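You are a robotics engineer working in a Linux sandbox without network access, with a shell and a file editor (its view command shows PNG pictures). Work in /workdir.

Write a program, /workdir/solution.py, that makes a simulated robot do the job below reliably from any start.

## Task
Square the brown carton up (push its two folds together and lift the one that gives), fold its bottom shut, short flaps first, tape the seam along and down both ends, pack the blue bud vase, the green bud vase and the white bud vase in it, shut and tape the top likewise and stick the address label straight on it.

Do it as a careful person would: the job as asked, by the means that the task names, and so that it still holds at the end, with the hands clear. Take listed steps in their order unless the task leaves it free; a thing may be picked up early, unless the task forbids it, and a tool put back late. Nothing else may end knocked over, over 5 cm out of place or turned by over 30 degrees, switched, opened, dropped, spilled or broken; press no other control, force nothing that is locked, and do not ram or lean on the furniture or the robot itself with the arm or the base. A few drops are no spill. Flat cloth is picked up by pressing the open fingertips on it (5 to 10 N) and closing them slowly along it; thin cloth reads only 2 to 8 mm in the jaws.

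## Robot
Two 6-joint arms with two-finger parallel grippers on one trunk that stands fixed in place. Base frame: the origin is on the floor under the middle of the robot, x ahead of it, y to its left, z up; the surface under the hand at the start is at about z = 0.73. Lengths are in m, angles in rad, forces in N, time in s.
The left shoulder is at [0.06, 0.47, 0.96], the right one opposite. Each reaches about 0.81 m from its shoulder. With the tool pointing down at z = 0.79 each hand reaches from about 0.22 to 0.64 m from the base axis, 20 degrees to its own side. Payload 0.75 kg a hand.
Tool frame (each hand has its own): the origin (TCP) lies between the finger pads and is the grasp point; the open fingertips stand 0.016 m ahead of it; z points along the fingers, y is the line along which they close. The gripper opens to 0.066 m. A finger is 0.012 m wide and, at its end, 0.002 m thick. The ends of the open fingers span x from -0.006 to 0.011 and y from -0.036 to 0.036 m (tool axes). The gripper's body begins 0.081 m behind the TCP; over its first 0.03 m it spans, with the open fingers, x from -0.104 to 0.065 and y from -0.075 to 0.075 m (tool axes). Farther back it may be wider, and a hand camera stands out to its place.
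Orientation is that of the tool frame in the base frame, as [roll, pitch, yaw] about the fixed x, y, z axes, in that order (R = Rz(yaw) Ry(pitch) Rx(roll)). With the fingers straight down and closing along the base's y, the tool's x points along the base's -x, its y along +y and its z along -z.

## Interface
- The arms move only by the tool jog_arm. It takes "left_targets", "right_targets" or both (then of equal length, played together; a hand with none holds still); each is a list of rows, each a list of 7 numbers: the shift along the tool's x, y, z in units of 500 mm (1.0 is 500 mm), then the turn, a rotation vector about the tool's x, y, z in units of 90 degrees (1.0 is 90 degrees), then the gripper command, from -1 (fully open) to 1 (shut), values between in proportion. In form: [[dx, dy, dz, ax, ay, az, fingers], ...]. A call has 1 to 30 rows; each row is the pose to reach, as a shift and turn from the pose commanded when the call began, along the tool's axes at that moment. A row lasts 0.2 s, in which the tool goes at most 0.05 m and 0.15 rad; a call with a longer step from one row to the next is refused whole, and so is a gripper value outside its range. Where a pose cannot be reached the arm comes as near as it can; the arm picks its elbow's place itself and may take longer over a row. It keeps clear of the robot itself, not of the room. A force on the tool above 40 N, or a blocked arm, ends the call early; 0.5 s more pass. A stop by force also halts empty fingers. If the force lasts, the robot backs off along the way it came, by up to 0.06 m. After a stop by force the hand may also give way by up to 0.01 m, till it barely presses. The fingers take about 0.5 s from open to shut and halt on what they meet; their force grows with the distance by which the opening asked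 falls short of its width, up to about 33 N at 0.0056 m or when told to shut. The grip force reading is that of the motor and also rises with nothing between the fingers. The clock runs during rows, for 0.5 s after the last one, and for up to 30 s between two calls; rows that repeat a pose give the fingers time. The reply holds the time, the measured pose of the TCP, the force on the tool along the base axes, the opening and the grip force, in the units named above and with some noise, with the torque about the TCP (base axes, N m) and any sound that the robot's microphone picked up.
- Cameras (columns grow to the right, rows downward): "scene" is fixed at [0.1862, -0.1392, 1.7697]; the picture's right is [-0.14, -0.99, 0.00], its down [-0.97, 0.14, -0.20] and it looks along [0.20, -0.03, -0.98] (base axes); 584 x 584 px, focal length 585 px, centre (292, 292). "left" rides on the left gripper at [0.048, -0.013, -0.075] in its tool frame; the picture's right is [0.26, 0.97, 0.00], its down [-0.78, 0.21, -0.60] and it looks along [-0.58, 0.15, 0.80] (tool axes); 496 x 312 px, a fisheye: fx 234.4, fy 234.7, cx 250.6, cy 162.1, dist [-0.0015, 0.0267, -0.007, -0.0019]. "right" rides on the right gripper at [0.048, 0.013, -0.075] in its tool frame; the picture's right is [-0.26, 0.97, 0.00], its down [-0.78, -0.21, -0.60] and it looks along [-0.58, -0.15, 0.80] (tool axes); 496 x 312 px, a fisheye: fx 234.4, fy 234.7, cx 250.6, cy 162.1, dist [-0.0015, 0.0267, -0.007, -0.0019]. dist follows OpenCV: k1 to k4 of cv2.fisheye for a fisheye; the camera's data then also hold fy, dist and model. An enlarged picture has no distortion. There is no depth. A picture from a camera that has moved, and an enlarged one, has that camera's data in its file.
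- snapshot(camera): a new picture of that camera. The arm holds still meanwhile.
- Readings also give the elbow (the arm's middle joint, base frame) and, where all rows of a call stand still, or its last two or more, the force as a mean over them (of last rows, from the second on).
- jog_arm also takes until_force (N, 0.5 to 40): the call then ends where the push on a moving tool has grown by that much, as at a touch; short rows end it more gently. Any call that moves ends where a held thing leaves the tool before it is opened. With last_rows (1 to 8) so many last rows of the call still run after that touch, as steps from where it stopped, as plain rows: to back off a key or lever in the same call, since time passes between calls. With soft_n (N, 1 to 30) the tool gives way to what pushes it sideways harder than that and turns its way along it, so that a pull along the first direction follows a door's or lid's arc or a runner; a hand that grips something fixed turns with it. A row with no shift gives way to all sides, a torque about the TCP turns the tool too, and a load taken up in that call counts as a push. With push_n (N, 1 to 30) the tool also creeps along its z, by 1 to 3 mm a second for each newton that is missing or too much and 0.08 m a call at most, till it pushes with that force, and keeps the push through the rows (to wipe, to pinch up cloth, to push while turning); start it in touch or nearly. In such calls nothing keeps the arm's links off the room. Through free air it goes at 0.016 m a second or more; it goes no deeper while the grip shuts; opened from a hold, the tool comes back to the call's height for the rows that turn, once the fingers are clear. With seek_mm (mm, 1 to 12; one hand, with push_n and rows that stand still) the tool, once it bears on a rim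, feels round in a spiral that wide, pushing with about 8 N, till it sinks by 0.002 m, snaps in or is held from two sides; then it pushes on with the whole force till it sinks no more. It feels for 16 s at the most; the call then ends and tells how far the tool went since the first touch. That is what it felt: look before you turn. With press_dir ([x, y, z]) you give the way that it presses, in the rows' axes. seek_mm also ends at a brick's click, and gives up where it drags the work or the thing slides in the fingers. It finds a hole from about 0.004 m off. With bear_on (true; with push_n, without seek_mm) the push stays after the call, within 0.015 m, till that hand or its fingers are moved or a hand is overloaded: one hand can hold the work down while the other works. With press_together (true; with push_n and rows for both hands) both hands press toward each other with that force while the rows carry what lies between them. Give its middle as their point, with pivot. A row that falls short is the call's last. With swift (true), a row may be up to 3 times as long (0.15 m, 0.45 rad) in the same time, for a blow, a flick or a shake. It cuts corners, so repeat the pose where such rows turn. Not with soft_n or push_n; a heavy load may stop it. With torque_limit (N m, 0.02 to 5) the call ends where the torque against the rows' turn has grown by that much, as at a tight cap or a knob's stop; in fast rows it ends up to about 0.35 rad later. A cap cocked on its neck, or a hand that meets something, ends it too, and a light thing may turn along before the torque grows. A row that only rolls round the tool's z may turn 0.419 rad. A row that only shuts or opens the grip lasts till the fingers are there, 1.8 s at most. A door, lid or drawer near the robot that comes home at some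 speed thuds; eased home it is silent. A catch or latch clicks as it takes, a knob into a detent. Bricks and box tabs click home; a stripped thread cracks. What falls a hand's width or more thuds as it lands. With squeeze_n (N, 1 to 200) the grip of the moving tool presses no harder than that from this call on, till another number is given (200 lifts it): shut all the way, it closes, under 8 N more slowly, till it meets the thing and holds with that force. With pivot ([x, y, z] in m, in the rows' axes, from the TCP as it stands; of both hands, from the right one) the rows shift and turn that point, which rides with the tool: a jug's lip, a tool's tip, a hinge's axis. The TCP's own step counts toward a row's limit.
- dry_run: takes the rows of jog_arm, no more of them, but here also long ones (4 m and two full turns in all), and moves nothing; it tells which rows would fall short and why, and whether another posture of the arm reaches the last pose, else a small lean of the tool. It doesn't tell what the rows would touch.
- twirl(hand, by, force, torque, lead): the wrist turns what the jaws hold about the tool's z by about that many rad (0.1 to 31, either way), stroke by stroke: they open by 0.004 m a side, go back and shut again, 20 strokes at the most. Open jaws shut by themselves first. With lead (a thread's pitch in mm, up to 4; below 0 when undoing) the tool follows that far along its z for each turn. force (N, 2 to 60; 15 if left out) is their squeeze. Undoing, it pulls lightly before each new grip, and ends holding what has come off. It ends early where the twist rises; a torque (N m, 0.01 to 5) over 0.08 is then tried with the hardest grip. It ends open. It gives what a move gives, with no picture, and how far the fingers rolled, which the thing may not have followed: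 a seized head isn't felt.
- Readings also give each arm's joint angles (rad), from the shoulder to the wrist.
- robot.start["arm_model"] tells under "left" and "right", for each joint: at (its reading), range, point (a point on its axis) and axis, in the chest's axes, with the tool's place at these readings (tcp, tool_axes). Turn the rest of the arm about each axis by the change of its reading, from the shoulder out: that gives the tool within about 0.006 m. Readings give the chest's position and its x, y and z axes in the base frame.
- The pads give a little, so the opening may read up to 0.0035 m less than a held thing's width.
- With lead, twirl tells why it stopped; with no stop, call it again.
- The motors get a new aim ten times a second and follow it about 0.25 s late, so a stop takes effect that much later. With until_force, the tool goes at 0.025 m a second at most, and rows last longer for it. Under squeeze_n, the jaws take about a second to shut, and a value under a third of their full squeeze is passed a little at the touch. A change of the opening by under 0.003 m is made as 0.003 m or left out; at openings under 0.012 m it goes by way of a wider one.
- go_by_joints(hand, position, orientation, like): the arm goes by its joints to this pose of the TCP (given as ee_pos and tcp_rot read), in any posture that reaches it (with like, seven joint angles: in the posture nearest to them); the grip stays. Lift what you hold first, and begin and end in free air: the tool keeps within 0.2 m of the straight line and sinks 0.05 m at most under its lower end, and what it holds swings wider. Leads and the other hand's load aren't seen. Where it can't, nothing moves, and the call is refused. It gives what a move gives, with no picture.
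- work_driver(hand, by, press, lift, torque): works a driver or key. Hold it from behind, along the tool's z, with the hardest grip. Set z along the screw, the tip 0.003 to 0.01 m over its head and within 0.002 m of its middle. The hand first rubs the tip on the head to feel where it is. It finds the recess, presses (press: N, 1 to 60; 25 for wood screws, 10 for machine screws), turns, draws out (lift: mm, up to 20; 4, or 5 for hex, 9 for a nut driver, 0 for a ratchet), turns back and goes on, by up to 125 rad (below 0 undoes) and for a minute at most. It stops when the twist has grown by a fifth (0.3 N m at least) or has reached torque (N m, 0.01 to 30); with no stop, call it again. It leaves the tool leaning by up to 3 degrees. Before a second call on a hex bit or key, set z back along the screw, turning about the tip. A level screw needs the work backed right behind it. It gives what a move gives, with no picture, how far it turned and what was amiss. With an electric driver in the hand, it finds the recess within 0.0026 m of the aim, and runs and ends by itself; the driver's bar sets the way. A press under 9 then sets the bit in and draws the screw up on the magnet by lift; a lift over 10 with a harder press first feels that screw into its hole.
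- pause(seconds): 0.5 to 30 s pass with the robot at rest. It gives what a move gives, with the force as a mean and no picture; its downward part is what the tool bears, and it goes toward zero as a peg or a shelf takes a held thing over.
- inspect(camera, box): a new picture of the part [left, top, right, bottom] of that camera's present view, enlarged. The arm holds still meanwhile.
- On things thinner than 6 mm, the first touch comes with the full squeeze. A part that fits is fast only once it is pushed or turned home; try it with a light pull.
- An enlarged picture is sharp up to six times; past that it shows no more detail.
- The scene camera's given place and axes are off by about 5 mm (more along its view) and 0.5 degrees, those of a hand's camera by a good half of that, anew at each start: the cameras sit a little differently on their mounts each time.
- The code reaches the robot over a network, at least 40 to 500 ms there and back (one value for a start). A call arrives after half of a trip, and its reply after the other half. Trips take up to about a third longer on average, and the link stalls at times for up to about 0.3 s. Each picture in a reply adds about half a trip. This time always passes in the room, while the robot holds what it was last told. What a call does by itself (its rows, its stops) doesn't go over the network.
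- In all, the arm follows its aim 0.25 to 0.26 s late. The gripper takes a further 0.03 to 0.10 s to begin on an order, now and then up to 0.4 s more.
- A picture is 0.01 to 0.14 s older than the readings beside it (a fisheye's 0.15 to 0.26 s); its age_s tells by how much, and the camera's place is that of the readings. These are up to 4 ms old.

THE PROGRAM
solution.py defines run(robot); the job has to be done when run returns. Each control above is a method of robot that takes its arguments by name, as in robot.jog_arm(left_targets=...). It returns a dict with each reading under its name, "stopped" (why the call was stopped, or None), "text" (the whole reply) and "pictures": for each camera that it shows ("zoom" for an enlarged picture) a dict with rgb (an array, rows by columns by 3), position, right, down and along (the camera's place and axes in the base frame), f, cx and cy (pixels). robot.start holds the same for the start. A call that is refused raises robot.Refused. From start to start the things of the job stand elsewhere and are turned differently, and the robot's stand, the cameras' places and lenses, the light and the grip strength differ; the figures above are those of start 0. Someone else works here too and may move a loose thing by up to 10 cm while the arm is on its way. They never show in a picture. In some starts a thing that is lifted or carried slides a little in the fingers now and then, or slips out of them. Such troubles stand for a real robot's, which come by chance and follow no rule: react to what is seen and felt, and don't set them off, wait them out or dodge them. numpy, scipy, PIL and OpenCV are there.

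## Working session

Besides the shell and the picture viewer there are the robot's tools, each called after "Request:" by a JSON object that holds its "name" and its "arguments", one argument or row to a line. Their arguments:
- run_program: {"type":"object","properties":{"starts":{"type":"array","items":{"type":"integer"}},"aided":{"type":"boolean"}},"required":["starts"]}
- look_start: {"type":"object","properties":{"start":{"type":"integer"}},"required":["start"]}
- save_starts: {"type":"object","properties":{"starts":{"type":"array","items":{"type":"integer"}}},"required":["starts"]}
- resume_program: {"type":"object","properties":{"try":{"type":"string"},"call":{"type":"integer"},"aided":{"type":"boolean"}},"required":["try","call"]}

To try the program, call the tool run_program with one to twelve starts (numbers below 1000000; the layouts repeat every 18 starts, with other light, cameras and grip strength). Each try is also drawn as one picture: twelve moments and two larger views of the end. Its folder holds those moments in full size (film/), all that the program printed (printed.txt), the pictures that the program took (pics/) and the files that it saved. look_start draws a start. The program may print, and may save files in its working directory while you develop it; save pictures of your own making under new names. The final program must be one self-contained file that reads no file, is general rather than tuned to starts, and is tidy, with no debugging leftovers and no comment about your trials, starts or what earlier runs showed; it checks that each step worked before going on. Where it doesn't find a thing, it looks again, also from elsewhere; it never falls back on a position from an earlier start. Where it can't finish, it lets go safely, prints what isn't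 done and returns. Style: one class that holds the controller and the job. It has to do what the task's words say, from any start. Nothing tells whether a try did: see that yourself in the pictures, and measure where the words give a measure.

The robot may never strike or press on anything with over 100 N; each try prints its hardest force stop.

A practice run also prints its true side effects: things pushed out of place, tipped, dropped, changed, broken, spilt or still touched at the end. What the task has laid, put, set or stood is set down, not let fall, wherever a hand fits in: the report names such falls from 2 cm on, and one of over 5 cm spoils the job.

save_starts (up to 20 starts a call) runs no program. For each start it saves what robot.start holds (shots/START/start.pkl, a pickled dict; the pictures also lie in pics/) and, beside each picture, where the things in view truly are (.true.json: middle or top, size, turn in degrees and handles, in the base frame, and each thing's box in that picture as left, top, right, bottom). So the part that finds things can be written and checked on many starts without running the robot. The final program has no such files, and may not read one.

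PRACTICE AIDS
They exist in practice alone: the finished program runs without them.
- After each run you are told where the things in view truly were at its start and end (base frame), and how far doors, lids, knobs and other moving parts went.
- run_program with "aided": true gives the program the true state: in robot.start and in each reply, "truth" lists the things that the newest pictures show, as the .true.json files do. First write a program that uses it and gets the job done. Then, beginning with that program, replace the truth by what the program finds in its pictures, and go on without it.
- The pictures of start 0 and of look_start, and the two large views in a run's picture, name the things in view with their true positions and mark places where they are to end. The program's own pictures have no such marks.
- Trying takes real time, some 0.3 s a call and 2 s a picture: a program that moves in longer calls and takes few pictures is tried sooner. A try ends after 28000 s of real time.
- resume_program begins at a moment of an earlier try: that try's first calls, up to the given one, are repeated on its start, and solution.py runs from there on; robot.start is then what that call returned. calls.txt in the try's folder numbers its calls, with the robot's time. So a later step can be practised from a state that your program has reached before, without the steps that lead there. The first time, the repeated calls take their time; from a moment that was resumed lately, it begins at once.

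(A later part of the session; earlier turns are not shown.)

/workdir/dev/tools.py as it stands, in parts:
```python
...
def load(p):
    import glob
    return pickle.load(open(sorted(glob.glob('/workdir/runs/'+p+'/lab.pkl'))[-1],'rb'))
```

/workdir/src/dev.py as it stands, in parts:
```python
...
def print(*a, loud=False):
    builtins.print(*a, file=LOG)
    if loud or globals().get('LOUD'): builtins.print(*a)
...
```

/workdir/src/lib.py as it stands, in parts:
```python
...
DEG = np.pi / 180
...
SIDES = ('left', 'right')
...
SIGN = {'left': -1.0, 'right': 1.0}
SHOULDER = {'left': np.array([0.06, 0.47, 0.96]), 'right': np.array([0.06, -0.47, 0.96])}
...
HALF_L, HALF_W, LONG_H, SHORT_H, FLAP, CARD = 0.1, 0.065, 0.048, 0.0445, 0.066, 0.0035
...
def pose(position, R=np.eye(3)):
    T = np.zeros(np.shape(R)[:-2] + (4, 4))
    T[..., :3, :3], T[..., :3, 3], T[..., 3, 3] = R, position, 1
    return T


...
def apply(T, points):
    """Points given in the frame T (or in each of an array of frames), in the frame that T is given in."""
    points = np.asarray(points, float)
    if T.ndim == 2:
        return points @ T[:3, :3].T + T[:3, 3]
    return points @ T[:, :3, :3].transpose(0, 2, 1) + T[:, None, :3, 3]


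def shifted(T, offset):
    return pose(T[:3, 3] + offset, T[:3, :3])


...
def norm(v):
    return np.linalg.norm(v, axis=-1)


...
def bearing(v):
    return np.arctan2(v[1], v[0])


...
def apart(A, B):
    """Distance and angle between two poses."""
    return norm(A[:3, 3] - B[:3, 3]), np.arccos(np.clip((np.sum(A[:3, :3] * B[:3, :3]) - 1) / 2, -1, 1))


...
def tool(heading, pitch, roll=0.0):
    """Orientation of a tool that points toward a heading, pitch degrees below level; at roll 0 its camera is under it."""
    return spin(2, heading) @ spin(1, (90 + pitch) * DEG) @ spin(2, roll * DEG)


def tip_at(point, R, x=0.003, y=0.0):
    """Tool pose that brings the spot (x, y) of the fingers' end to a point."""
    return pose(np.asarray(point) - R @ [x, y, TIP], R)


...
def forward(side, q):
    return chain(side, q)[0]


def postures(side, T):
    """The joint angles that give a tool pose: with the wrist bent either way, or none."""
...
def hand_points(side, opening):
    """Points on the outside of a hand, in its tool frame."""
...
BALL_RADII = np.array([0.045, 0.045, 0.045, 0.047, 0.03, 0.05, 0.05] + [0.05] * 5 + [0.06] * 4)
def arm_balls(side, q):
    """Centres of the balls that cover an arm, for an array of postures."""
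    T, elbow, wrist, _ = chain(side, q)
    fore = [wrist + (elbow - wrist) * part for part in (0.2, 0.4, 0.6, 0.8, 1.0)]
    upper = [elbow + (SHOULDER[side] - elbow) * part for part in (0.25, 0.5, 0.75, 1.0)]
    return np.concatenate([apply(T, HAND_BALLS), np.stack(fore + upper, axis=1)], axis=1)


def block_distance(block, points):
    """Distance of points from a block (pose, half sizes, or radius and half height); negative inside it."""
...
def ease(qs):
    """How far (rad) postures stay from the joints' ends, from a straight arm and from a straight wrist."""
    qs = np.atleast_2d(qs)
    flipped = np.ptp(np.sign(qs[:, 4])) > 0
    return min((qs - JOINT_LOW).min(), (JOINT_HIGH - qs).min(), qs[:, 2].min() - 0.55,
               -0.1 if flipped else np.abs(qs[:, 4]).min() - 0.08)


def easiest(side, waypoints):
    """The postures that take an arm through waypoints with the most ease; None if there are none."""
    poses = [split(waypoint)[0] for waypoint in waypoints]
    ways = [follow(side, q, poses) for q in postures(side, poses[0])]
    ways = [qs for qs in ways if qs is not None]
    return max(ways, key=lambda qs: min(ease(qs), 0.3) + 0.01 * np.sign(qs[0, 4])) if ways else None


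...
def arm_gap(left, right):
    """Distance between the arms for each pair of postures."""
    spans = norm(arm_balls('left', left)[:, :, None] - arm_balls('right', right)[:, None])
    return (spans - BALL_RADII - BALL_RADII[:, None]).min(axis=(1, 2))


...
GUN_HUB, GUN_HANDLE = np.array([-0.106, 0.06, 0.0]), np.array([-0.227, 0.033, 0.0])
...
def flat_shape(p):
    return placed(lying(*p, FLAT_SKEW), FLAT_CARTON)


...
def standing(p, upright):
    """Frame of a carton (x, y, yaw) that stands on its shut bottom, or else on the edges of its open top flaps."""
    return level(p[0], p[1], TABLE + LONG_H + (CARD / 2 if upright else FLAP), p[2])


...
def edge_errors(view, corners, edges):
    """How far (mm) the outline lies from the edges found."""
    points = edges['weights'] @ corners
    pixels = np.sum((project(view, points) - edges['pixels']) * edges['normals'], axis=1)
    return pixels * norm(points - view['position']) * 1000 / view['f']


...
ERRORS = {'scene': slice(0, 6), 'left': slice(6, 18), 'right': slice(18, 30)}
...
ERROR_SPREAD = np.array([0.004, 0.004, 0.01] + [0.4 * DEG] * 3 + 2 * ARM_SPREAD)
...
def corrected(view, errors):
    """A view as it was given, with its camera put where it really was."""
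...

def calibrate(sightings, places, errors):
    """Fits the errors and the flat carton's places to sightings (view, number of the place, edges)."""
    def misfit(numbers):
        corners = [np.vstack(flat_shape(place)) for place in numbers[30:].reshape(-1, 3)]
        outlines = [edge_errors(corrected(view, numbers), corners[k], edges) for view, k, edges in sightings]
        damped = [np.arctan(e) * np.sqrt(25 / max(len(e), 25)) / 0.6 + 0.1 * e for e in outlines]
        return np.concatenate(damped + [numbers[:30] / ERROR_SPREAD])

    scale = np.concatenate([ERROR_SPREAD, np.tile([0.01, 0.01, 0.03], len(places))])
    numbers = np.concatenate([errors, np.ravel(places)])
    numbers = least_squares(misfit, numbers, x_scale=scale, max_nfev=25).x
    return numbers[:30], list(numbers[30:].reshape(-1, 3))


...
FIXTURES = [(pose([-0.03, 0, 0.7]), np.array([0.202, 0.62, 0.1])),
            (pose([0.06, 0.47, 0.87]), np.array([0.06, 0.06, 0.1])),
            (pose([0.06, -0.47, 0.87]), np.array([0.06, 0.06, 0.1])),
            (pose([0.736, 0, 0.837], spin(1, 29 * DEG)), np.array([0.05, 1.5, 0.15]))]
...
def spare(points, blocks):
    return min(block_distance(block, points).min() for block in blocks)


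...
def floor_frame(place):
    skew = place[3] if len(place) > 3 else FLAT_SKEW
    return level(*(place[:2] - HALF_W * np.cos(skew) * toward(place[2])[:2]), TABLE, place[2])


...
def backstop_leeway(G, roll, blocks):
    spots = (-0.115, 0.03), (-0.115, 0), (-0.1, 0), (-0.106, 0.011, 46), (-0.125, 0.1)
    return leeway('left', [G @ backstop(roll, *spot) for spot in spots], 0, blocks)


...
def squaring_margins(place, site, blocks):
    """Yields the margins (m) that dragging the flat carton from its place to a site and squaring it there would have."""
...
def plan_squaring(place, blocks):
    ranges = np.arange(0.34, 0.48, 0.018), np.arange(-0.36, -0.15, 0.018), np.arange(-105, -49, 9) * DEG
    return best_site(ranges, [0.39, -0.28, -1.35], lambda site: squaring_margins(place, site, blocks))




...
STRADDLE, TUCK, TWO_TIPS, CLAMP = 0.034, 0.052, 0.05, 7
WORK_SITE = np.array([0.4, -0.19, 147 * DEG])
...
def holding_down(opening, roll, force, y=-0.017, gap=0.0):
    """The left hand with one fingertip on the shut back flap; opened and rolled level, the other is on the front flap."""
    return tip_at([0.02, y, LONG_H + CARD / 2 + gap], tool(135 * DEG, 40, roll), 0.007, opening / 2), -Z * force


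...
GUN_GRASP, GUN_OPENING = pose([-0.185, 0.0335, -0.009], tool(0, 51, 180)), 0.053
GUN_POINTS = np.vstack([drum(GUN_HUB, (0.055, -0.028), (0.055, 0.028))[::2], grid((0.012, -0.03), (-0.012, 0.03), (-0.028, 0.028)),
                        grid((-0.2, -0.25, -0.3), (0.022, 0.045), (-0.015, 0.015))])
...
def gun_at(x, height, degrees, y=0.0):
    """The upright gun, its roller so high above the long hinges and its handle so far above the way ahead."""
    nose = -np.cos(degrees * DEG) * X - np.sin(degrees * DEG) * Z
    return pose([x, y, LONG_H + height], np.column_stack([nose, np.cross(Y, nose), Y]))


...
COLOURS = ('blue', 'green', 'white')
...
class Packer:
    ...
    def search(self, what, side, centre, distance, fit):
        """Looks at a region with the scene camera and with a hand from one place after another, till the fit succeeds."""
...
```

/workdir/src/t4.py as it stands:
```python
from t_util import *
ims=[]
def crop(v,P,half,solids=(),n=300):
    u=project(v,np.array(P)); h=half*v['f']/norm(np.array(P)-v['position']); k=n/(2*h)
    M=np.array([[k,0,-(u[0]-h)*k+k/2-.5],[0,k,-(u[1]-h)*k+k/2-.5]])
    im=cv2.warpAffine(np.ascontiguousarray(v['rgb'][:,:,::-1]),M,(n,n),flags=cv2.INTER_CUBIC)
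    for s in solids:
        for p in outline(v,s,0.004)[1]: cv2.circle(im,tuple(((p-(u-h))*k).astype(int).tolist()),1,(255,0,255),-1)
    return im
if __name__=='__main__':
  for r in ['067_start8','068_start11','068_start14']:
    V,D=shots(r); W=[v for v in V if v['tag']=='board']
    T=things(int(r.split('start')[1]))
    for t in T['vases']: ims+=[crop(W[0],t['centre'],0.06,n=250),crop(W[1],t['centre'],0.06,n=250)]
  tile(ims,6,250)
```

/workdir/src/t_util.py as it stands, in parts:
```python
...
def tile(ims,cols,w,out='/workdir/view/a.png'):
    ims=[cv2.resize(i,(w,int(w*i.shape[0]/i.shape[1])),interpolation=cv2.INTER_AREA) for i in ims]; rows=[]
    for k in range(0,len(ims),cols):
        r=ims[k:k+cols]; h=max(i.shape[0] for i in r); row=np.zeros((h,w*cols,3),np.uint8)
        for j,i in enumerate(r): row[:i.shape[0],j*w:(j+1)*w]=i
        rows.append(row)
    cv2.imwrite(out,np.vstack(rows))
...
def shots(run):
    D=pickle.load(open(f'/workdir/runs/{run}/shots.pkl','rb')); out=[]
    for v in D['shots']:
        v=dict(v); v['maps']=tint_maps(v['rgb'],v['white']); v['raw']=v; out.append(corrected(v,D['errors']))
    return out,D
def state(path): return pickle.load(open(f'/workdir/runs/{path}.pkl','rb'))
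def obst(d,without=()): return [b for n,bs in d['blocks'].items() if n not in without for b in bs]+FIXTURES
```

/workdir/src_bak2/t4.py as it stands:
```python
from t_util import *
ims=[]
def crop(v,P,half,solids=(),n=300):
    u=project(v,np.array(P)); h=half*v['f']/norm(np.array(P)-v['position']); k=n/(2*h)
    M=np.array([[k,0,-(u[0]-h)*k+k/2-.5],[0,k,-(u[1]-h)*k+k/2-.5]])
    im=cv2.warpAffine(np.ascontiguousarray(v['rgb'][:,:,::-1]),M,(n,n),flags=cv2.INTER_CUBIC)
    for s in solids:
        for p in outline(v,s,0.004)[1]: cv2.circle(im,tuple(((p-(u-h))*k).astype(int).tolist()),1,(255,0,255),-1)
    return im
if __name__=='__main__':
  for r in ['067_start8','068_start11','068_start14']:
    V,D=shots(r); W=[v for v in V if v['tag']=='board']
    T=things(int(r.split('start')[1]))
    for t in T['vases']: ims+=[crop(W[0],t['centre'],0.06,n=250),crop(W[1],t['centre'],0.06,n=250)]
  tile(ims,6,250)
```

```bash
cd /workdir/src; cat > t26.py <<'E'
from t_util import *
out=pickle.load(open('/workdir/runs/095_start3009/probe.pkl','rb'))
print(out[0][2],'\n',out[5][2])
R=[]
for side,qs,t in out:
    m=re.search(r'short: row ([\d, ]+)\(row (\d+): ([^;]*);',t)
    if not m: R.append((side,None,None,None,None)); continue
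    k=int(m.group(2))-5
    if k<1: continue
    q=qs[k]; H=hand_points(side,0); P=apply(forward(side,q),H); d=np.array([block_distance(b,P) for b in FIXTURES[:3]]); b,i=np.unravel_index(d.argmin(),d.shape)
    R.append((side,m.group(3)[:30],d.min(),b,H[i],P[i]))
print(sum(r[1] is None for r in R),len(R))
R=sorted([r for r in R if r[1]],key=lambda r:-r[2])
for r in R[:25]+R[25::8]: print(r[0][0],r[1],round(r[2],3),r[3],r[4],r[5])
E
python3 t26.py
```

```text
left hand would fall short: row 17, 18, 19, 20, 21, 22, 23, 24, 25, 26, 27, 28 (row 17: the arm would meet the robot's body; short by 0.006 m and 0.0 rad; no clear posture reaches the last pose from here) 
 left hand would fall short: row 17, 18, 19, 20, 21, 22, 23, 24, 25, 26, 27, 28 (row 17: the arm would meet the robot's body; short by 0.003 m and 0.0 rad; no clear posture reaches the last pose from here)
9 260
r the arm would meet the robot's 0.034 2 [-0.02   0.076 -0.098] [ 0.154 -0.417  0.904]
r the arm would meet the robot's 0.033 2 [-0.02  -0.076 -0.07 ] [ 0.153 -0.416  0.87 ]
r the arm would meet the robot's 0.032 0 [ 0.02   0.076 -0.07 ] [ 0.17  -0.424  0.832]
r the arm would meet the robot's 0.032 2 [-0.112 -0.028 -0.134] [ 0.152 -0.469  0.904]
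r the arm would meet the robot's 0.031 0 [-0.112 -0.028 -0.094] [ 0.196 -0.581  0.82 ]
r the arm would meet the robot's 0.031 0 [ 0.02   0.076 -0.07 ] [ 0.169 -0.245  0.831]
r the arm would meet the robot's 0.031 0 [-0.019  0.024 -0.024] [ 0.201 -0.385  0.81 ]
r the arm would meet the robot's 0.029 0 [ 0.02  -0.076 -0.07 ] [ 0.175 -0.028  0.829]
r the arm would meet the robot's 0.029 0 [-0.02   0.076 -0.07 ] [ 0.173 -0.073  0.829]
r the arm would meet the robot's 0.029 0 [-0.112 -0.028 -0.094] [ 0.171 -0.108  0.829]
r the arm would meet the robot's 0.028 2 [-0.02   0.076 -0.07 ] [ 0.148 -0.443  0.905]
l the arm would meet the robot's 0.026 0 [ 0.065 -0.024 -0.068] [ 0.168 -0.082  0.826]
r the arm would meet the robot's 0.026 0 [ 0.02  -0.076 -0.07 ] [ 0.171 -0.26   0.826]
r the arm would meet the robot's 0.026 2 [-0.112  0.028 -0.134] [ 0.146 -0.418  0.897]
r the arm would meet the robot's 0.026 2 [-0.02  -0.076 -0.098] [ 0.146 -0.484  0.908]
l the arm would meet the robot's 0.026 0 [-0.112  0.028 -0.134] [0.195 0.353 0.811]
l the arm would meet the robot's 0.025 0 [ 0.02   0.076 -0.07 ] [ 0.172 -0.02   0.825]
r the arm would meet the robot's 0.025 0 [-0.028  0.032 -0.05 ] [ 0.197 -0.046  0.801]
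r the arm would meet the robot's 0.025 0 [ 0.019 -0.024 -0.024] [ 0.186 -0.359  0.82 ]
l the arm would meet the robot's 0.025 0 [ 0.065 -0.004 -0.068] [0.172 0.198 0.825]
r the arm would meet the robot's 0.025 0 [-0.02  -0.076 -0.07 ] [ 0.186 -0.236  0.82 ]
r the arm would meet the robot's 0.025 0 [ 0.02   0.076 -0.07 ] [ 0.171 -0.163  0.825]
r the arm would meet the robot's 0.024 2 [ 0.032 -0.032 -0.165] [ 0.137 -0.482  0.987]
r the arm would meet the robot's 0.024 2 [-0.02   0.076 -0.098] [ 0.144 -0.413  0.901]
r the arm would meet the robot's 0.024 0 [-0.001 -0.002  0.016] [ 0.187 -0.285  0.819]
r the arm would meet the robot's 0.024 0 [ 0.019 -0.024 -0.024] [ 0.191 -0.298  0.816]
r the arm would meet the robot's 0.023 0 [ 0.007 -0.002  0.016] [ 0.195 -0.463  0.796]
l the arm would meet the robot's 0.021 0 [ 0.065 -0.004 -0.068] [0.177 0.16  0.82 ]
r the arm would meet the robot's 0.02 0 [ 0.02   0.076 -0.07 ] [ 0.178 -0.34   0.819]
l the arm would meet the robot's 0.019 0 [-0.02  -0.076 -0.07 ] [0.171 0.206 0.819]
l the arm would meet the robot's 0.018 0 [-0.112  0.028 -0.094] [0.17  0.115 0.818]
l the arm would meet the robot's 0.017 0 [ 0.02   0.076 -0.07 ] [0.172 0.268 0.817]
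l the arm would meet the robot's 0.016 0 [-0.02   0.076 -0.07 ] [0.182 0.205 0.812]
r the arm would meet the robot's 0.015 0 [ 0.019 -0.024 -0.024] [ 0.18  -0.353  0.813]
l the arm would meet the robot's 0.015 0 [-0.02  -0.076 -0.098] [ 0.174 -0.03   0.814]
l the arm would meet the robot's 0.014 0 [0.012 0.01  0.   ] [0.186 0.095 0.801]
l the arm would meet the robot's 0.013 0 [ 0.028  0.032 -0.05 ] [0.177 0.14  0.812]
l the arm would meet the robot's 0.012 0 [ 0.012 -0.01   0.   ] [ 0.184 -0.012  0.804]
l the arm would meet the robot's 0.011 0 [ 0.02  -0.076 -0.07 ] [0.182 0.001 0.806]
l the arm would meet the robot's 0.011 0 [ 0.     0.024 -0.024] [0.179 0.085 0.808]
r the arm would meet the robot's 0.01 0 [ 0.    -0.076 -0.07 ] [ 0.177 -0.329  0.809]
l the arm would meet the robot's 0.01 0 [-0.019  0.024 -0.024] [0.182 0.167 0.794]
l the arm would meet the robot's 0.009 0 [ 0.019  0.024 -0.024] [ 0.181 -0.011  0.79 ]
r the arm would meet the robot's 0.008 0 [ 0.065  0.004 -0.068] [ 0.175 -0.188  0.808]
r the arm would meet the robot's 0.007 0 [-0.019  0.024 -0.024] [ 0.177 -0.15   0.805]
l the arm would meet the robot's 0.006 0 [ 0.019  0.024 -0.024] [0.178 0.174 0.789]
l the arm would meet the robot's 0.005 0 [ 0.02  -0.076 -0.07 ] [ 0.177 -0.077  0.798]
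l the arm would meet the robot's 0.004 0 [ 0.02   0.076 -0.098] [ 0.169 -0.074  0.804]
l the arm would meet the robot's 0.003 0 [ 0.065 -0.024 -0.068] [ 0.175 -0.008  0.782]
l the arm would meet the robot's 0.002 0 [-0.02   0.076 -0.07 ] [0.174 0.066 0.788]
l the arm would meet the robot's 0.001 0 [ 0.065 -0.004 -0.068] [0.173 0.176 0.788]
r the arm would meet the robot's -0.0 0 [ 0.02  -0.076 -0.098] [ 0.172 -0.553  0.787]
r the arm would meet the robot's -0.003 2 [ 0.02  -0.076 -0.098] [ 0.117 -0.508  0.943]
r the arm would meet the robot's -0.014 2 [ 0.065  0.024 -0.092] [ 0.104 -0.424  0.935]
```

```bash
cd /workdir; for r in 3007 3009; do grep -E "^   (gun \[|slip|tape)" runs/093_start$r/log.txt | sed -e 's/  */ /g' -e "s/heard: //g" | cut -c1-100 | head -36; echo; done
```

```text
 slip [ 1.625 -1.236 -0.366] [-0.114 -2.641 -0.002] 0.9767441860465116
 slip [-1.188 -0.013 0.588] [-0.065 0.307 0.072] 0.9534883720930233
 gun [ -0.13 -0.03 108. ] [-0.129 -0.002 -0.026] []
 gun [ -0.116 -0.029 108. 6. 3. ] [-0.115 0.001 -0.032] ['rip']
 gun [ -0.116 -0.008 108. 6. 3. ] [-0.115 0. -0.011] ['rip']
 gun [ -0.124 -0.008 108. ] [-0.122 -0.001 -0.007] []
 gun [-0.09 0.017 85. ] [-0.089 -0.005 0.019] []
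 slip [ 1.127 0.233 -0.055] [ 0.027 0.105 -0.076] 0.9743589743589743
 gun [-0.09 0.013 85. 0. 6. ] [-0.088 -0.003 0.013] ['rip']
 gun [-0.09 0.014 85. 2. 3. ] [-0.084 -0.001 0.014] []
 gun [-0.05 0.014 85. 0. 6. ] [-0.046 -0. 0.013] []
 gun [-0.05 0.013 85. 2. 3. ] [-0.044 -0.002 0.014] ['rip']
 gun [-0.01 0.013 85. 0. 6. ] [-0.006 -0. 0.013] ['rip']
 gun [-0.01 0.014 85. 2. 3. ] [-0.005 -0.001 0.013] []
 slip [-0.562 -0.476 -0.8 ] [-0.086 0.235 -0.055] 0.9487179487179487
 gun [ 0.022 0.014 82. 0. 6. ] [ 0.025 -0.001 0.015] ['rip']
 gun [ 0.022 0.015 82. 2. 3. ] [0.028 0.001 0.015] []
 gun [ 0.054 0.015 70. 0. 6. ] [0.056 0.001 0.014] ['rip']
 gun [ 0.054 0.015 70. 2. 3. ] [0.056 0.002 0.014] []
 gun [ 0.083 0.015 59. 0. 6. ] [0.08 0.001 0.015] ['rip']
 gun [ 0.083 0.016 59. 2. 3. ] [0.083 0.001 0.015] []
 slip [ 0.067 -0.273 -0.053] [-0.013 -0.405 -0.078] 0.9534883720930233
 gun [ 0.123 -0.011 32. ] [ 0.12 0.004 -0.01 ] ['rip']
 gun [ 0.116 -0.011 32. -8. 3. ] [ 0.111 0.006 -0.016] ['rip']
 gun [ 0.116 -0.034 30. -10. 4. ] [ 0.106 0.012 -0.04 ] []
 gun [ 0.19 0.036 45. ] [ 0.187 -0. 0.037] ['snap']
 slip [ 2.343 -0.428 0.8 ] [-0.271 -4.713 0.519] 0.7906976744186046
 tape [np.True_, True, True]
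 slip [ 1.267 -1.462 -0.142] [-0.105 -3.169 -0.031] 0.9534883720930233
 slip [ 0.511 -0.429 0.255] [-0.065 0.454 0.074] 0.9534883720930233
 gun [ -0.13 -0.03 108. ] [-0.127 -0.002 -0.03 ] []
 gun [ -0.116 -0.029 108. 6. 3. ] [-0.115 0.002 -0.032] ['rip']
 gun [ -0.116 -0.008 108. 6. 3. ] [-0.114 0.001 -0.01 ] ['rip']
 gun [ -0.124 -0.008 108. ] [-0.122 0. -0.009] []
 gun [-0.09 0.017 85. ] [-0.089 -0.004 0.02 ] []
 slip [4.238 0.548 2.785] [-0.051 -4.372 0.086] 0.9473684210526315

 slip [ 4.539 -1.307 -0.282] [-0.177 -9.491 0.05 ] 0.975609756097561
 slip [ 0.952 -0.013 1.956] [-0.07 0.505 0.119] 0.926829268292683
 gun [ -0.13 -0.03 108. ] [-0.129 -0.002 -0.029] []
 gun [ -0.116 -0.029 108. 6. 3. ] [-0.113 0. -0.033] ['rip']
 gun [ -0.116 -0.008 108. 6. 3. ] [-0.113 0.002 -0.012] []
 gun [ -0.124 -0.008 108. ] [-0.123 0.002 -0.01 ] []
 gun [-0.09 0.017 85. ] [-0.089 -0.003 0.018] []
 slip [-0.029 0.523 -0.168] [ 0.106 1.098 -0.116] 0.9285714285714286
 gun [-0.09 0.013 85. 0. 6. ] [-0.087 0. 0.011] ['rip']
 gun [-0.09 0.012 85. 2. 3. ] [-0.087 0. 0.011] []
 gun [-0.05 0.012 85. 0. 6. ] [-0.046 -0. 0.012] ['rip']
 gun [-0.05 0.013 85. 2. 3. ] [-0.044 0. 0.012] []
 gun [-0.01 0.013 85. 0. 6. ] [-0.007 0. 0.012] ['rip']
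 gun [-0.01 0.012 85. 2. 3. ] [-0.006 0. 0.012] []
 slip [0.059 0.073 0.093] [-0.072 -0.096 0.073] 0.9285714285714286
 gun [ 0.022 0.012 82. 0. 6. ] [0.026 0.001 0.012] ['rip']
 gun [ 0.022 0.012 82. 2. 3. ] [0.028 0.001 0.012] []
 gun [ 0.054 0.012 70. 0. 6. ] [0.056 0. 0.012] ['rip']
 gun [ 0.054 0.013 70. 2. 3. ] [0.055 0.001 0.012] []
 gun [ 0.083 0.013 59. 0. 6. ] [0.08 0. 0.013] ['rip, rip']
 gun [ 0.083 0.014 59. 2. 3. ] [0.081 0.002 0.013] []
 slip [-0.378 0.187 -0.245] [ 0.046 -0.759 -0.055] 0.975609756097561
 gun [ 0.123 -0.011 32. ] [ 0.122 0. -0.008] []
 gun [ 0.116 -0.011 32. -8. 3. ] [ 0.105 0.005 -0.012] ['rip']
 gun [ 0.116 -0.034 30. -10. 4. ] [ 0.103 0.012 -0.039] []
 gun [ 0.19 0.036 45. ] [0.186 0. 0.038] ['snap']
 slip [ 4.963 -0.232 2.377] [-0.211 -5.26 0.369] 0.6923076923076923
 tape [np.True_, False, True]
 slip [ 5.383 -1.016 -0.058] [-0.151 -9.021 0.05 ] 0.975609756097561
 slip [ 0.051 -0.297 0.801] [-0.102 0.757 0.135] 0.9047619047619048
 gun [ -0.13 -0.03 108. ] [-0.129 -0.003 -0.026] []
 gun [ -0.116 -0.029 108. 6. 3. ] [-0.111 -0. -0.03 ] ['rip']
 gun [ -0.116 -0.008 108. 6. 3. ] [-0.112 0.001 -0.01 ] ['rip']
 gun [ -0.124 -0.008 108. ] [-0.122 -0.001 -0.01 ] []
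 gun [-0.09 0.017 85. ] [-0.09 -0.003 0.018] []
 slip [0.609 0.58 0.895] [ 0.101 0.533 -0.096] 0.9047619047619048
```

```bash
cd /workdir/src; grep -l plan_squaring t*.py; cat t5.py | head -30; cat ../dev/lay.py | head -30; nproc
```

```text
t6.py
from t4 import *
RUNS=['067_start8','068_start3','068_start11','068_start7','068_start14']
ims=[]
for r in RUNS:
    V,D=shots(r); g=D['known']['red tape gun']; yaw=g['yaw']*DEG; c=np.array(g['centre'])-spin(2,yaw)@[-0.1415,0.051,0]
    W=[v for v in V if v['camera']=='right' and norm(v['position']-g['centre'])<0.5]
    p0,sc=seek([v for v in V if v['tag']=='gun'],'red',gun_shape,[0.56,-0.62,0],0.2,np.arange(-40,41,4)*DEG)
    def shape(p): return placed(level(p[0],p[1],GUN_Z,p[2]),[drum(GUN_HUB,(p[3],p[4]-0.003),(p[3],p[4])),brick([p[5],p[6],p[9]],[p[7],p[8],p[10]])])
    p,share,n=refine(W,'red',shape,np.r_[p0,0.035,0.025,-0.231,0.0335,0.063,0.0095,0,0.013],[.02,.02,.1]+[.01]*3+[0.0001]+[0.01]*4,(0.012,0.006,0.003,0.003))
    print(r,len(W),'%.2f'%sc,((p[:2]-c[:2])*1e3).round(1),round((p[2]-yaw)/DEG,1),(p[3:]*1e3).round(1),round(share,2),n)
    ims+=[crop(v,g['centre'],0.2,[shape(p)]) for v in V if v['tag']=='gun'][:1]
for r in RUNS:
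    V,D=shots(r); T=things(int(r.split('start')[1])); W=[v for v in V if v['tag'] in('board','label')]
    for t in T['vases']:
        def shape(p): return placed(pose(p[:3]),[drum(0*Z,(p[3],0.025),(p[4],0.032),(p[5],0.042),(p[6],0.051),(0.008,0.056)),drum(0*Z,(p[7],0.056),(p[7],0.064)),drum(0*Z,(p[8],0.0685),(p[8],0.07))])
        res=[refine(W,c,shape,np.r_[t['centre'][:2],0.742,.0235,.0235,.0205,.0145,.009,.0115],[.01,.01,0.005]+[.003]*6,(0.01,0.005,0.003,0.002))+(c,) for c in('blue','green','white')]
        p,share,n,c=max(res,key=lambda x:x[2]); print(c,((p[:3]-np.r_[t['centre'][:2],0.742])*1e3).round(1),(p[3:]*1e3).round(1),round(share,2),n)
    ims.append(crop(W[1],t['centre'],0.06,[shape(p)]))
tile(ims,5,300)
import json,glob,sys,numpy as np,cv2
sys.path.insert(0,'/workdir/dev')
from core import *
def things(s):
    out={}; vs=[]
    for f in glob.glob(f'/workdir/shots/{s}/pics/*.true.json'):
        for t in json.load(open(f))['things']:
            if t['name']=='bud vase':
                if not any(np.allclose(t['centre'],v['centre'],atol=0.003) for v in vs): vs.append(t)
            else: out[t['name']]=t
    out['vases']=vs
    if 'brown carton' not in out:
        w=out['brown carton left wall']; ax=np.array(w['axis']); yaw=np.degrees(np.arctan2(ax[0],-ax[1])); 
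        b=out['brown carton back wall']; d=np.array(b['pivot'])-w['pivot']; yaw=np.degrees(np.arctan2(d[1],d[0]))
        out['brown carton']=dict(centre=list(np.round(np.array(b['pivot'])-rz(np.radians(yaw))@[0.2294,0,0],3)),yaw=round(yaw))
    return out
if __name__=='__main__':
    ims=[]
    for s in range(18):
        T=things(s); S=300
        im=np.full((190,345,3),255,np.uint8)
        px=lambda p:(int((0.4-p[1])*S),int((0.8-p[0])*S))
        def rect(c,yaw,x0,x1,y0,y1,col):
            R=rz(np.radians(yaw))[:2,:2]
            cv2.polylines(im,[np.array([px(np.array(c[:2])+R@p) for p in([x0,y0],[x1,y0],[x1,y1],[x0,y1])])],True,col,1,cv2.LINE_AA)
        for r in(0.6,0.73): cv2.circle(im,px((0.06,0.47)),int(r*S),(255,180,180),1,cv2.LINE_AA)
        cv2.circle(im,px((0.06,-0.47)),int(0.6*S),(180,180,255),1,cv2.LINE_AA)
        c=T['brown carton']; rect(c['centre'],c['yaw'],-0.1,0.23,-0.113,0.113,(0,90,160)); rect(c['centre'],c['yaw'],-0.1,0.1,-0.048,0.048,(0,90,160))
        for n in('vase board','label feeder','red tape gun'):
            if n in T: t=T[n]; rect(t['centre'],t['yaw'],-t['size'][0]/2,t['size'][0]/2,-t['size'][1]/2,t['size'][1]/2,(0,0,0))
2
```

```bash
cd /workdir/src; cat > t27.py <<'E'
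from t_util import *
import lib
F0=FIXTURES[0]
for run in range(3006,3012):
    d=state(f'093_start{run}/m1')
    out=[]
    for grow in (0,0.012,0.02):
        lib.FIXTURES[0]=(F0[0],F0[1]+grow)
        B=obst(d,['carton']); t=time.time()
        site,m=plan_squaring(d['flat'],B)
        G=floor_frame(site)
        out.append((site*[1000,1000,1/DEG]).round().astype(int).tolist()+[round(float(m),3)]+[np.array(list(squaring_margins(d['flat'],site,B))).round(3).tolist(),[round(float(backstop_leeway(G,r,B)),3) for r in (-90,90)]])
    print(run,'%.1f'%(time.time()-t)); [print('   ',o) for o in out]
E
python3 t27.py
```

```text
3006 0.7
    [352, -336, -78, 0.006, [0.029, 0.006, 0.009, 0.006, 0.006, 0.023, inf], [-0.004, 0.006]]
    [358, -336, -78, 0.005, [0.029, 0.012, 0.01, 0.005, 0.005, 0.022, inf], [-0.0, 0.005]]
    [364, -330, -81, 0.004, [0.029, 0.026, 0.009, 0.004, 0.01, 0.027, inf], [0.001, 0.004]]
3007 1.1
    [346, -276, -96, 0.012, [0.028, 0.015, 0.027, 0.014, 0.012, 0.047, inf], [0.013, 0.014]]
    [346, -276, -96, 0.012, [0.028, 0.015, 0.027, 0.014, 0.012, 0.035, inf], [0.013, 0.014]]
    [346, -276, -96, 0.012, [0.028, 0.015, 0.023, 0.014, 0.012, 0.027, inf], [0.013, 0.014]]
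3008 0.9
    [364, -288, -78, 0.009, [0.028, 0.018, 0.009, 0.01, 0.01, 0.039, inf], [-0.001, 0.01]]
    [364, -288, -78, 0.009, [0.028, 0.018, 0.009, 0.01, 0.01, 0.035, inf], [-0.001, 0.01]]
    [382, -288, -75, 0.006, [0.029, 0.029, 0.01, 0.007, 0.006, 0.027, inf], [-0.003, 0.007]]
3009 1.1
    [364, -324, -72, -0.001, [0.028, 0.005, 0.001, 0.0, -0.001, 0.006, inf], [-0.004, 0.0]]
    [370, -312, -75, -0.003, [0.028, 0.017, -0.003, -0.002, 0.007, 0.025, inf], [-0.002, -0.008]]
    [370, -312, -75, -0.003, [0.028, 0.017, -0.003, -0.002, 0.007, 0.025, inf], [-0.002, -0.008]]
3010 0.8
    [328, -336, -87, 0.005, [0.028, 0.006, 0.005, 0.005, 0.045, 0.04, inf], [-0.008, 0.005]]
    [328, -336, -87, 0.005, [0.028, 0.006, 0.005, 0.005, 0.045, 0.034, inf], [-0.008, 0.005]]
    [328, -336, -87, 0.005, [0.028, 0.006, 0.005, 0.005, 0.045, 0.026, inf], [-0.008, 0.005]]
3011 1.5
    [442, -162, -99, 0.008, [0.029, 0.104, 0.008, 0.008, 0.009, 0.066, inf], [0.008, -0.003]]
    [442, -162, -99, 0.008, [0.029, 0.104, 0.008, 0.008, 0.009, 0.056, inf], [0.008, -0.003]]
    [442, -162, -99, 0.008, [0.029, 0.104, 0.008, 0.008, 0.009, 0.045, inf], [0.008, -0.003]]
```

```bash
cd /workdir/src; cat > t27.py <<'E'
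from t_util import *
for run in range(3006,3012):
    d=state(f'093_start{run}/m1'); t=d['known']['vase board']
    print(run,d['board'][:2]-t['centre'][:2],d['board'][2]/DEG%180,t['yaw']%180,t['size'])
# clearance of the left hand's two-tip hold from the gun at the near end
frame=standing(WORK_SITE,False)
for x in (0.02,0,-0.02,-0.04):
    T=frame@shifted(holding_down(TWO_TIPS,0,0)[0],(x-0.02)*X); ql=easiest('left',[T])
    P=apply(T,hand_points('left',TWO_TIPS)); out=[]
    for spot in ((0.083,0.013,59),(0.1,0.021,50),(0.123,0.015,40),(0.123,-0.011,32),(0.112,-0.034,30),(0.19,0.036,45)):
        G=frame@gun_at(*spot); qr=easiest('right',[G@GUN_GRASP])
        Q=np.vstack([apply(G,GUN_POINTS),apply(G@GUN_GRASP,hand_points('right',0.022))])
        B=arm_balls('left',ql)[0,6:]
        out.append((round(norm(P[:,None]-Q).min(),3),round((norm(B[:,None]-Q)-BALL_RADII[6:,None]).min(),3),round(arm_gap(ql,qr)[0],3)))
    print(x,round(ease(ql),2),np.array(out).T)
E
python3 t27.py
```

```text
3006 [ 0.002 -0.003] 88.82546586108916 89.0 [0.19, 0.17, 0.012]
3007 [0.002 0.001] 93.79520999706138 94.0 [0.19, 0.17, 0.012]
3008 [-0.001 -0.001] 87.89559206726886 88.0 [0.19, 0.17, 0.012]
3009 [ 0.007 -0.003] 70.7057559875429 71.0 [0.19, 0.17, 0.012]
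3010 [-0.001 -0.002] 8.281167163788748 8.0 [0.19, 0.17, 0.012]
3011 [ 0.022 -0.009] 163.94846782339562 165.0 [0.19, 0.17, 0.012]
0.02 0.37 [[0.006 0.009 0.007 0.008 0.01  0.022]
 [0.037 0.039 0.042 0.037 0.038 0.037]
 [0.018 0.048 0.064 0.076 0.063 0.092]]
0 0.25 [[0.009 0.01  0.009 0.013 0.01  0.031]
 [0.036 0.046 0.037 0.037 0.043 0.043]
 [0.035 0.057 0.071 0.083 0.082 0.098]]
-0.02 0.0 [[0.007 0.006 0.018 0.021 0.019 0.047]
 [0.039 0.045 0.036 0.041 0.046 0.052]
 [0.048 0.066 0.081 0.091 0.094 0.108]]Traceback (most recent call last):
  File "/workdir/src/t27.py", line 13, in <module>
    B=arm_balls('left',ql)[0,6:]
      ~~~~~~~~~^^^^^^^^^^^
  File "/workdir/src/lib.py", line 220, in arm_balls
    T, elbow, wrist, _ = chain(side, q)
                         ~~~~~^^^^^^^^^
  File "/workdir/src/lib.py", line 157, in chain
    waist = spin(2, s * q[0])
                        ~^^^
IndexError: too many indices for array: array is 0-dimensional, but 1 were indexed
```

```bash
cd /workdir/src; cat > t27.py <<'E'
from t_util import *
d=state('093_start3011/m1'); k=d['known']
print(d['label'][:2]-k['address label']['centre'][:2], [(d['vases'][c]).round(3) for c in COLOURS], k['vase board']['centre'], k['bud vase']['centre'],d['errors'][6:12]/DEG)
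spots=((0.123,0.015,40),(0.123,-0.011,32),(0.108,-0.034,30),(0.19,0.036,45))
res=[]
sites=[state(f'093_start{r}/m5')['site'] for r in (3006,3007,3009,3010,3011)]; print(np.array(sites)*[1,1,1/DEG])
for x,y,head,pitch,roll in itertools.product((0.02,0,-0.02),(0,-0.012,-0.024),(125,135,145),(32,40,50),(-90,-60,-30,0,30,60,90)):
    T0=tip_at([x,y,LONG_H+CARD/2],tool(head*DEG,pitch,roll),0.003); H=hand_points('left',0); P=apply(T0,H)
    top=block_distance((np.eye(4),np.array([0.104,0.069,LONG_H])),P[H[:,2]<-0.03]).min()
    gun=min(spare(P,[(G@pose(GUN_HUB),(0.056,0.03)),(G@pose([-0.03,0.01,0]),(0.045,0.028,0.03))]) for G in (gun_at(*s) for s in spots))
    if min(top,gun)<0.008: continue
    e=[]
    for site in sites:
        for up in (False,True):
            q=easiest('left',[standing(site,up)@T0]); e.append(-1 if q is None else ease(q))
    res.append((min(top,gun,0.1*min(e)),x,y,head,pitch,roll,round(top,3),round(gun,3),round(min(e),2)))
res.sort(reverse=True)
for r in res[:14]: print(np.array(r))
E
python3 t27.py
```

```text
[ 0.02  -0.013] [array([0.466, 0.193, 0.742]), array([0.372, 0.21 , 0.742]), array([0.402, 0.12 , 0.742])] [0.389, 0.176, 0.736] [0.383, 0.133, 0.777] [-2.318 -0.387  0.244  5.29  -2.085  1.723]
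[[  0.38   -0.22  144.   ]
 [  0.39   -0.18  144.   ]
 [  0.41   -0.185 142.   ]
 [  0.385  -0.215 144.   ]
 [  0.39   -0.18  144.   ]]
[  0.013   0.02   -0.024 125.     32.    -60.      0.015   0.019   0.13 ]
[  0.01    0.02   -0.024 125.     32.    -90.      0.01    0.012   0.13 ]
[  0.008   0.     -0.024 135.     32.    -90.      0.01    0.008   0.12 ]
[  0.003   0.02   -0.024 125.     40.    -90.      0.02    0.011   0.03 ]
[  0.002   0.02   -0.024 125.     40.    -60.      0.02    0.014   0.02 ]
[  0.      0.     -0.024 125.     32.      0.      0.016   0.009   0.   ]
[ -0.      0.     -0.024 125.     32.    -90.      0.01    0.018  -0.   ]
[ -0.001   0.     -0.024 125.     32.    -30.      0.011   0.018  -0.01 ]
[ -0.001   0.     -0.024 125.     32.    -60.      0.015   0.019  -0.01 ]
[ -0.005  -0.02   -0.024 135.     32.    -90.      0.01    0.021  -0.05 ]
[ -0.006   0.     -0.024 135.     40.    -90.      0.02    0.015  -0.06 ]
[ -0.008   0.     -0.024 135.     40.    -30.      0.016   0.014  -0.08 ]
[ -0.009   0.     -0.012 125.     32.    -90.      0.01    0.01   -0.09 ]
[ -0.1     0.02   -0.024 125.     50.    -60.      0.029   0.009  -1.   ]
```

```bash
cd /workdir/src; cp -r ../src ../src_bak3; cat > t27.py <<'E'
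from t_util import *
for r in range(3006,3012):
    for m in ('m1','m3'):
        try: d=state(f'093_start{r}/{m}')
        except Exception: continue
        k=d['known']; print(r,m,(d['errors'][6:12]/DEG).round(1),(d['errors'][18:24]/DEG).round(1),d['errors'][:3]*1000, (d['label'][:2]-k['address label']['centre'][:2])*1000 if m=='m1' else d['box'][:2])
T=lambda y,head=125,pitch=32,roll=-60: tip_at([0.02,y,LONG_H+CARD/2],tool(head*DEG,pitch,roll),0.003)
for y in (-0.057,-0.05,-0.045):
    P=apply(T(y),hand_points('left',0))
    print(y,[round(spare(P,[(G@pose(GUN_HUB),(0.056,0.03)),(G@pose([-0.03,0.01,0]),(0.045,0.028,0.03))]),3) for G in (gun_at(x,0.013,a) for x,a in ((-0.01,85),(0.022,82),(0.054,70),(0.083,59),(0.1,50),(0.123,40)))],
      [round(arm_gap(easiest('left',[standing(WORK_SITE,True)@T(y)]),easiest('right',[standing(WORK_SITE,True)@gun_at(x,0.013,a)@GUN_GRASP]))[0],3) for x,a in ((-0.01,85),(0.022,82),(0.054,70),(0.083,59),(0.1,50),(0.123,40))])
P=apply(holding_down(0.02,0,0,-0.057)[0],hand_points('left',0.02))
print([round(spare(P,[(G@pose(GUN_HUB),(0.056,0.03)),(G@pose([-0.03,0.01,0]),(0.045,0.028,0.03))]),3) for G in (gun_at(x,0.013,a) for x,a in ((-0.01,85),(0.022,82),(0.054,70),(0.083,59),(0.1,50),(0.123,40)))])
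E
python3 t27.py; grep -h "^ \[.*after" ../runs/093_start3011/log.txt | cut -c1-200 | head -4
```

```text
3006 m1 [-0.4 -0.4  0.1  1.6 -0.6 -2.6] [-0.4  0.1 -0.5  0.   1.1 -1.6] [-3.181  1.418 -9.067] [ 2.515 -2.83 ]
3006 m3 [-0.3 -0.3  0.1  1.6 -0.6 -2.6] [-0.3  0.1 -0.5  0.   1.1 -1.5] [-5.389  1.71  -9.524] [ 0.382 -0.219]
3007 m1 [ 1.6  0.3 -0.8 -4.6  1.2  3.1] [ 1.3  0.  -0.2 -2.7 -0.6  3. ] [-5.737  2.482  2.16 ] [1.292 1.183]
3007 m3 [ 1.6  0.4 -1.  -4.6  1.3  3.1] [ 1.4 -0.1 -0.  -2.7 -0.6  3. ] [-7.307 -4.99   7.73 ] [ 0.392 -0.18 ]
3008 m1 [ 1.2  0.4 -0.1 -2.7 -0.1  1.9] [ 1.4 -0.4  0.4 -4.5  1.   2.4] [ -5.146   4.115 -14.405] [-0.693 -2.962]
3009 m1 [-1.6 -0.3  0.1  4.1 -0.6  0.5] [-0.3  0.4 -0.4 -0.4 -2.  -3.3] [  3.181   4.075 -10.575] [ 6.543 -3.831]
3009 m3 [-1.6 -0.7  0.5  3.9 -0.6  0.7] [-0.1 -0.2  0.1 -0.4 -2.  -3.3] [  1.279   2.415 -13.322] [ 0.406 -0.185]
3010 m1 [-0.2  0.2 -0.5 -0.2  2.2  1.6] [ 0.4  0.2 -0.4 -1.4  0.7  0.8] [ -4.203   2.614 -10.978] [-0.837 -1.604]
3010 m3 [-0.2  0.1 -0.4 -0.2  2.2  1.7] [ 0.4  0.1 -0.4 -1.4  0.7  0.6] [ -6.255   0.557 -11.462] [ 0.385 -0.214]
3011 m1 [-2.3 -0.4  0.2  5.3 -2.1  1.7] [-1.7  0.1 -0.1 -0.8 -0.7  2. ] [ 1.193 -3.805 -2.249] [ 19.746 -13.179]
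3011 m3 [-2.7 -0.9  0.5  7.8 -1.2  0.7] [-0.1  0.1 -0.1 -0.8 -0.7  2.6] [-3.706  2.002 -1.897] [ 0.392 -0.182]
-0.057 [np.float64(0.028), np.float64(0.025), np.float64(0.025), np.float64(0.03), np.float64(0.032), np.float64(0.042)] [np.float64(0.104), np.float64(0.086), np.float64(0.075), np.float64(0.088), np.float64(0.106), np.float64(0.136)]
-0.05 [np.float64(0.022), np.float64(0.018), np.float64(0.019), np.float64(0.023), np.float64(0.025), np.float64(0.037)] [np.float64(0.1), np.float64(0.082), np.float64(0.071), np.float64(0.084), np.float64(0.102), np.float64(0.133)]
-0.045 [np.float64(0.018), np.float64(0.013), np.float64(0.014), np.float64(0.019), np.float64(0.02), np.float64(0.034)] [np.float64(0.097), np.float64(0.079), np.float64(0.068), np.float64(0.081), np.float64(0.1), np.float64(0.13)]
[np.float64(0.025), np.float64(0.007), np.float64(0.006), np.float64(0.001), np.float64(0.001), np.float64(0.01)]
 [78] after: bbf=0.0 btf=0.0 bw=178.0 fbf=0.0 ftf=0.0 lbf=0.0 rbf=-0.0 rw=2.0 box [ 0.385 -0.192  0.744] yaw -94.4 z [ 0.99 -0.12  0.05]
 [269] after: bbf=0.0 btf=0.0 bw=87.8 fbf=0.1 lbf=-0.0 rbf=0.0 rtf=0.0 rw=92.2 box [ 0.44  -0.096  0.798] yaw -97.8 z [ 0.99 -0.14 -0.  ]
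 [301] after: bbf=-4.3 bw=90.1 fbf=0.1 ftf=1.0 lbf=-0.0 ltf=-0.0 lw=89.9 rbf=0.0 rw=89.9 box [ 0.387 -0.18   0.844] yaw -36.0 z [-0.  0. -1.]
 [336] after: bbf=-12.0 btf=0.4 bw=87.0 fbf=-11.5 ftf=0.3 lbf=-0.0 ltf=-0.0 lw=93.0 rbf=0.0 rw=93.0 box [ 0.386 -0.177  0.844] yaw -38.4 z [ 0.  0. -1.]
```

```bash
cd /workdir/src; cat > t28.py <<'E'
from t_util import *
def truth_place(s):
    D=pickle.load(open(f'/workdir/runs/{s}/shots.pkl','rb'))
    for v in D['shots']:
        T={t['name']:t for t in v['truth']}
        if 'brown carton back wall' in T and 'brown carton left wall' in T:
            a,b=np.array(T['brown carton left wall']['pivot']),np.array(T['brown carton back wall']['pivot'])
            return (a+b)[:2]/2
def fit(d,centre,spread,extra=None,n=None):
    S=[s for s in d['sightings'] if n is None or s[1]<n]; places=d['places'][:n]
    def misfit(x):
        corners=[np.vstack(flat_shape(p)) for p in x[30:].reshape(-1,3)]
        o=[edge_errors(corrected(v,x),corners[k],e) for v,k,e in S]
        r=[np.arctan(e)*np.sqrt(25/max(len(e),25))/0.6+0.1*e for e in o]+[x[:30]/spread]
        if centre is not None: r.append((x[30:32]-centre)/0.0005)
        if extra: r.append(extra(x))
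        return np.concatenate(r)
    sc=np.concatenate([ERROR_SPREAD,np.tile([0.01,0.01,0.03],len(places))])
    return least_squares(misfit,np.concatenate([d['errors'],np.ravel(places)]),x_scale=sc,max_nfev=25)
if __name__=='__main__':
  for r in range(3006,3012):
    s=f'093_start{r}'
    try: d=state(s+'/m2')
    except Exception: d=state(s+'/m1')
    c=truth_place(s); sp=ERROR_SPREAD.copy(); sp[6:12]*=3; sp[18:24]*=3
    R=fit(d,c,sp); x=R.x
    print(r,len(d['places']),'gauge',((d['places'][0][:2]-c)*1000).round(),'scene',(x[:3]*1000).round(),(x[3:6]/DEG).round(2))
    for side in SIDES:
        o=x[ERRORS[side]][:6]; out=[]
        for p in ([0.35,-0.15*SIGN[side],0.98],[0.42,-0.25*SIGN[side],0.79],[0.3,-0.47*SIGN[side],0.8],[0.4,-0.15,0.8]):
            qs=postures(side,pose(p,tool(0,90) if p[1]!=-0.15 or p[0]==0.35 else tool(bearing(p-SHOULDER[side]),50)))
            if qs: A,B=forward(side,qs[0]),forward(side,qs[0]+o); out.append(((B-A)[:3,3]*1000).round().astype(int).tolist()+[round(apart(A,B)[1]/DEG,1)])
        print('  ',side[0],(o/DEG).round(1),str(out).replace('np.float64',''))
E
python3 t28.py
```

```text
3006 2 gauge [ 4. 63.] scene [ -7. -13. -10.] [-0.92 -0.49 -3.55]
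   l [ 0.9  0.5 -2.7  2.2 -1.1 -5.6] [[0, -21, 11, (7.3)], [12, -21, 8, (6.2)], [24, -8, 6, (5.8)], [-7, -18, 17, (5.8)]]
   r [-7.4 -2.5  2.8 -0.   0.2 -4.9] [[28, -49, 4, (2.6)], [14, -54, 7, (2.6)], [-18, -29, 2, (2.6)], [28, -54, 6, (4.8)]]
3007 3 gauge [37. 57.] scene [ -5. -18.   1.] [-0.64  0.05 -2.28]
   l [ 4.6 -0.1 -1.5 -4.4  0.4  3.3] [[-11, -17, 9, (5.0)], [-4, -25, 7, (5.5)], [11, -12, 5, (5.7)], [-41, -27, 12, (4.2)]]
   r [-2.1 -2.2  4.7 -2.6 -1.3  2.4] [[6, -29, -7, (4.8)], [-8, -30, -2, (3.4)], [-27, -12, -3, (2.8)], [-13, -32, -8, (4.2)]]
3008 1 gauge [-5. 64.] scene [ -0. -15.  -9.] [-1.55 -0.23 -2.38]
   l [ 2.4  3.5 -5.8 -2.1 -0.7 -0. ] [[11, -29, 4, (4.6)], [21, -28, -3, (5.1)], [39, -8, 1, (5.3)], [-15, -26, 1, (4.7)]]
   r [-5.3  0.7  0.2 -4.8  1.5 -2.1] [[35, -44, -6, (5.8)], [17, -49, -5, (4.3)], [-11, -30, -3, (3.6)], [26, -30, -4, (3.9)]]
3009 5 gauge [28. 60.] scene [ 0. -5. -5.] [-0.99 -0.03 -2.99]
   l [ 0.1  0.9 -2.7  3.7 -0.8 -0. ] [[0, -20, 8, (4.5)], [11, -19, 4, (4.4)], [22, -7, 4, (4.4)], [-2, -13, 11, (4.4)]]
   r [-4.4 -0.5  2.6 -0.9 -2.9 -4. ] [[25, -27, -10, (1.2)], [11, -34, -6, (1.1)], [-10, -19, -5, (1.0)], [4, -43, -15, (5.8)]]
3010 2 gauge [24. 59.] scene [ -6. -12. -10.] [-1.6   0.25 -2.68]
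   l [ 1.7  3.5 -5.7  0.8  1.8  0.2] [[1, -25, 3, (1.7)], [11, -25, -4, (1.2)], [29, -10, 1, (1.0)], [-16, -19, -6, (1.7)]]
   r [-5.2 -1.6  3.1 -1.9 -0.3 -1.6] [[23, -42, -4, (3.9)], [6, -45, 0, (3.0)], [-20, -24, -2, (2.5)], [13, -43, -3, (3.6)]]
3011 3 gauge [12. 61.] scene [ -4. -18.   6.] [-1.81  0.3  -2.54]
   l [-0.5 -1.5 -0.8  7.4 -2.2  0.8] [[-8, -22, 17, (8.9)], [8, -22, 16, (9.4)], [19, -10, 10, (9.6)], [1, -15, 30, (9.3)]]
   r [-5.6  0.5  2.4 -0.  -1.  -0.7] [[24, -35, -16, (5.2)], [6, -43, -13, (5.2)], [-18, -22, -8, (5.2)], [12, -48, -18, (6.4)]]
```

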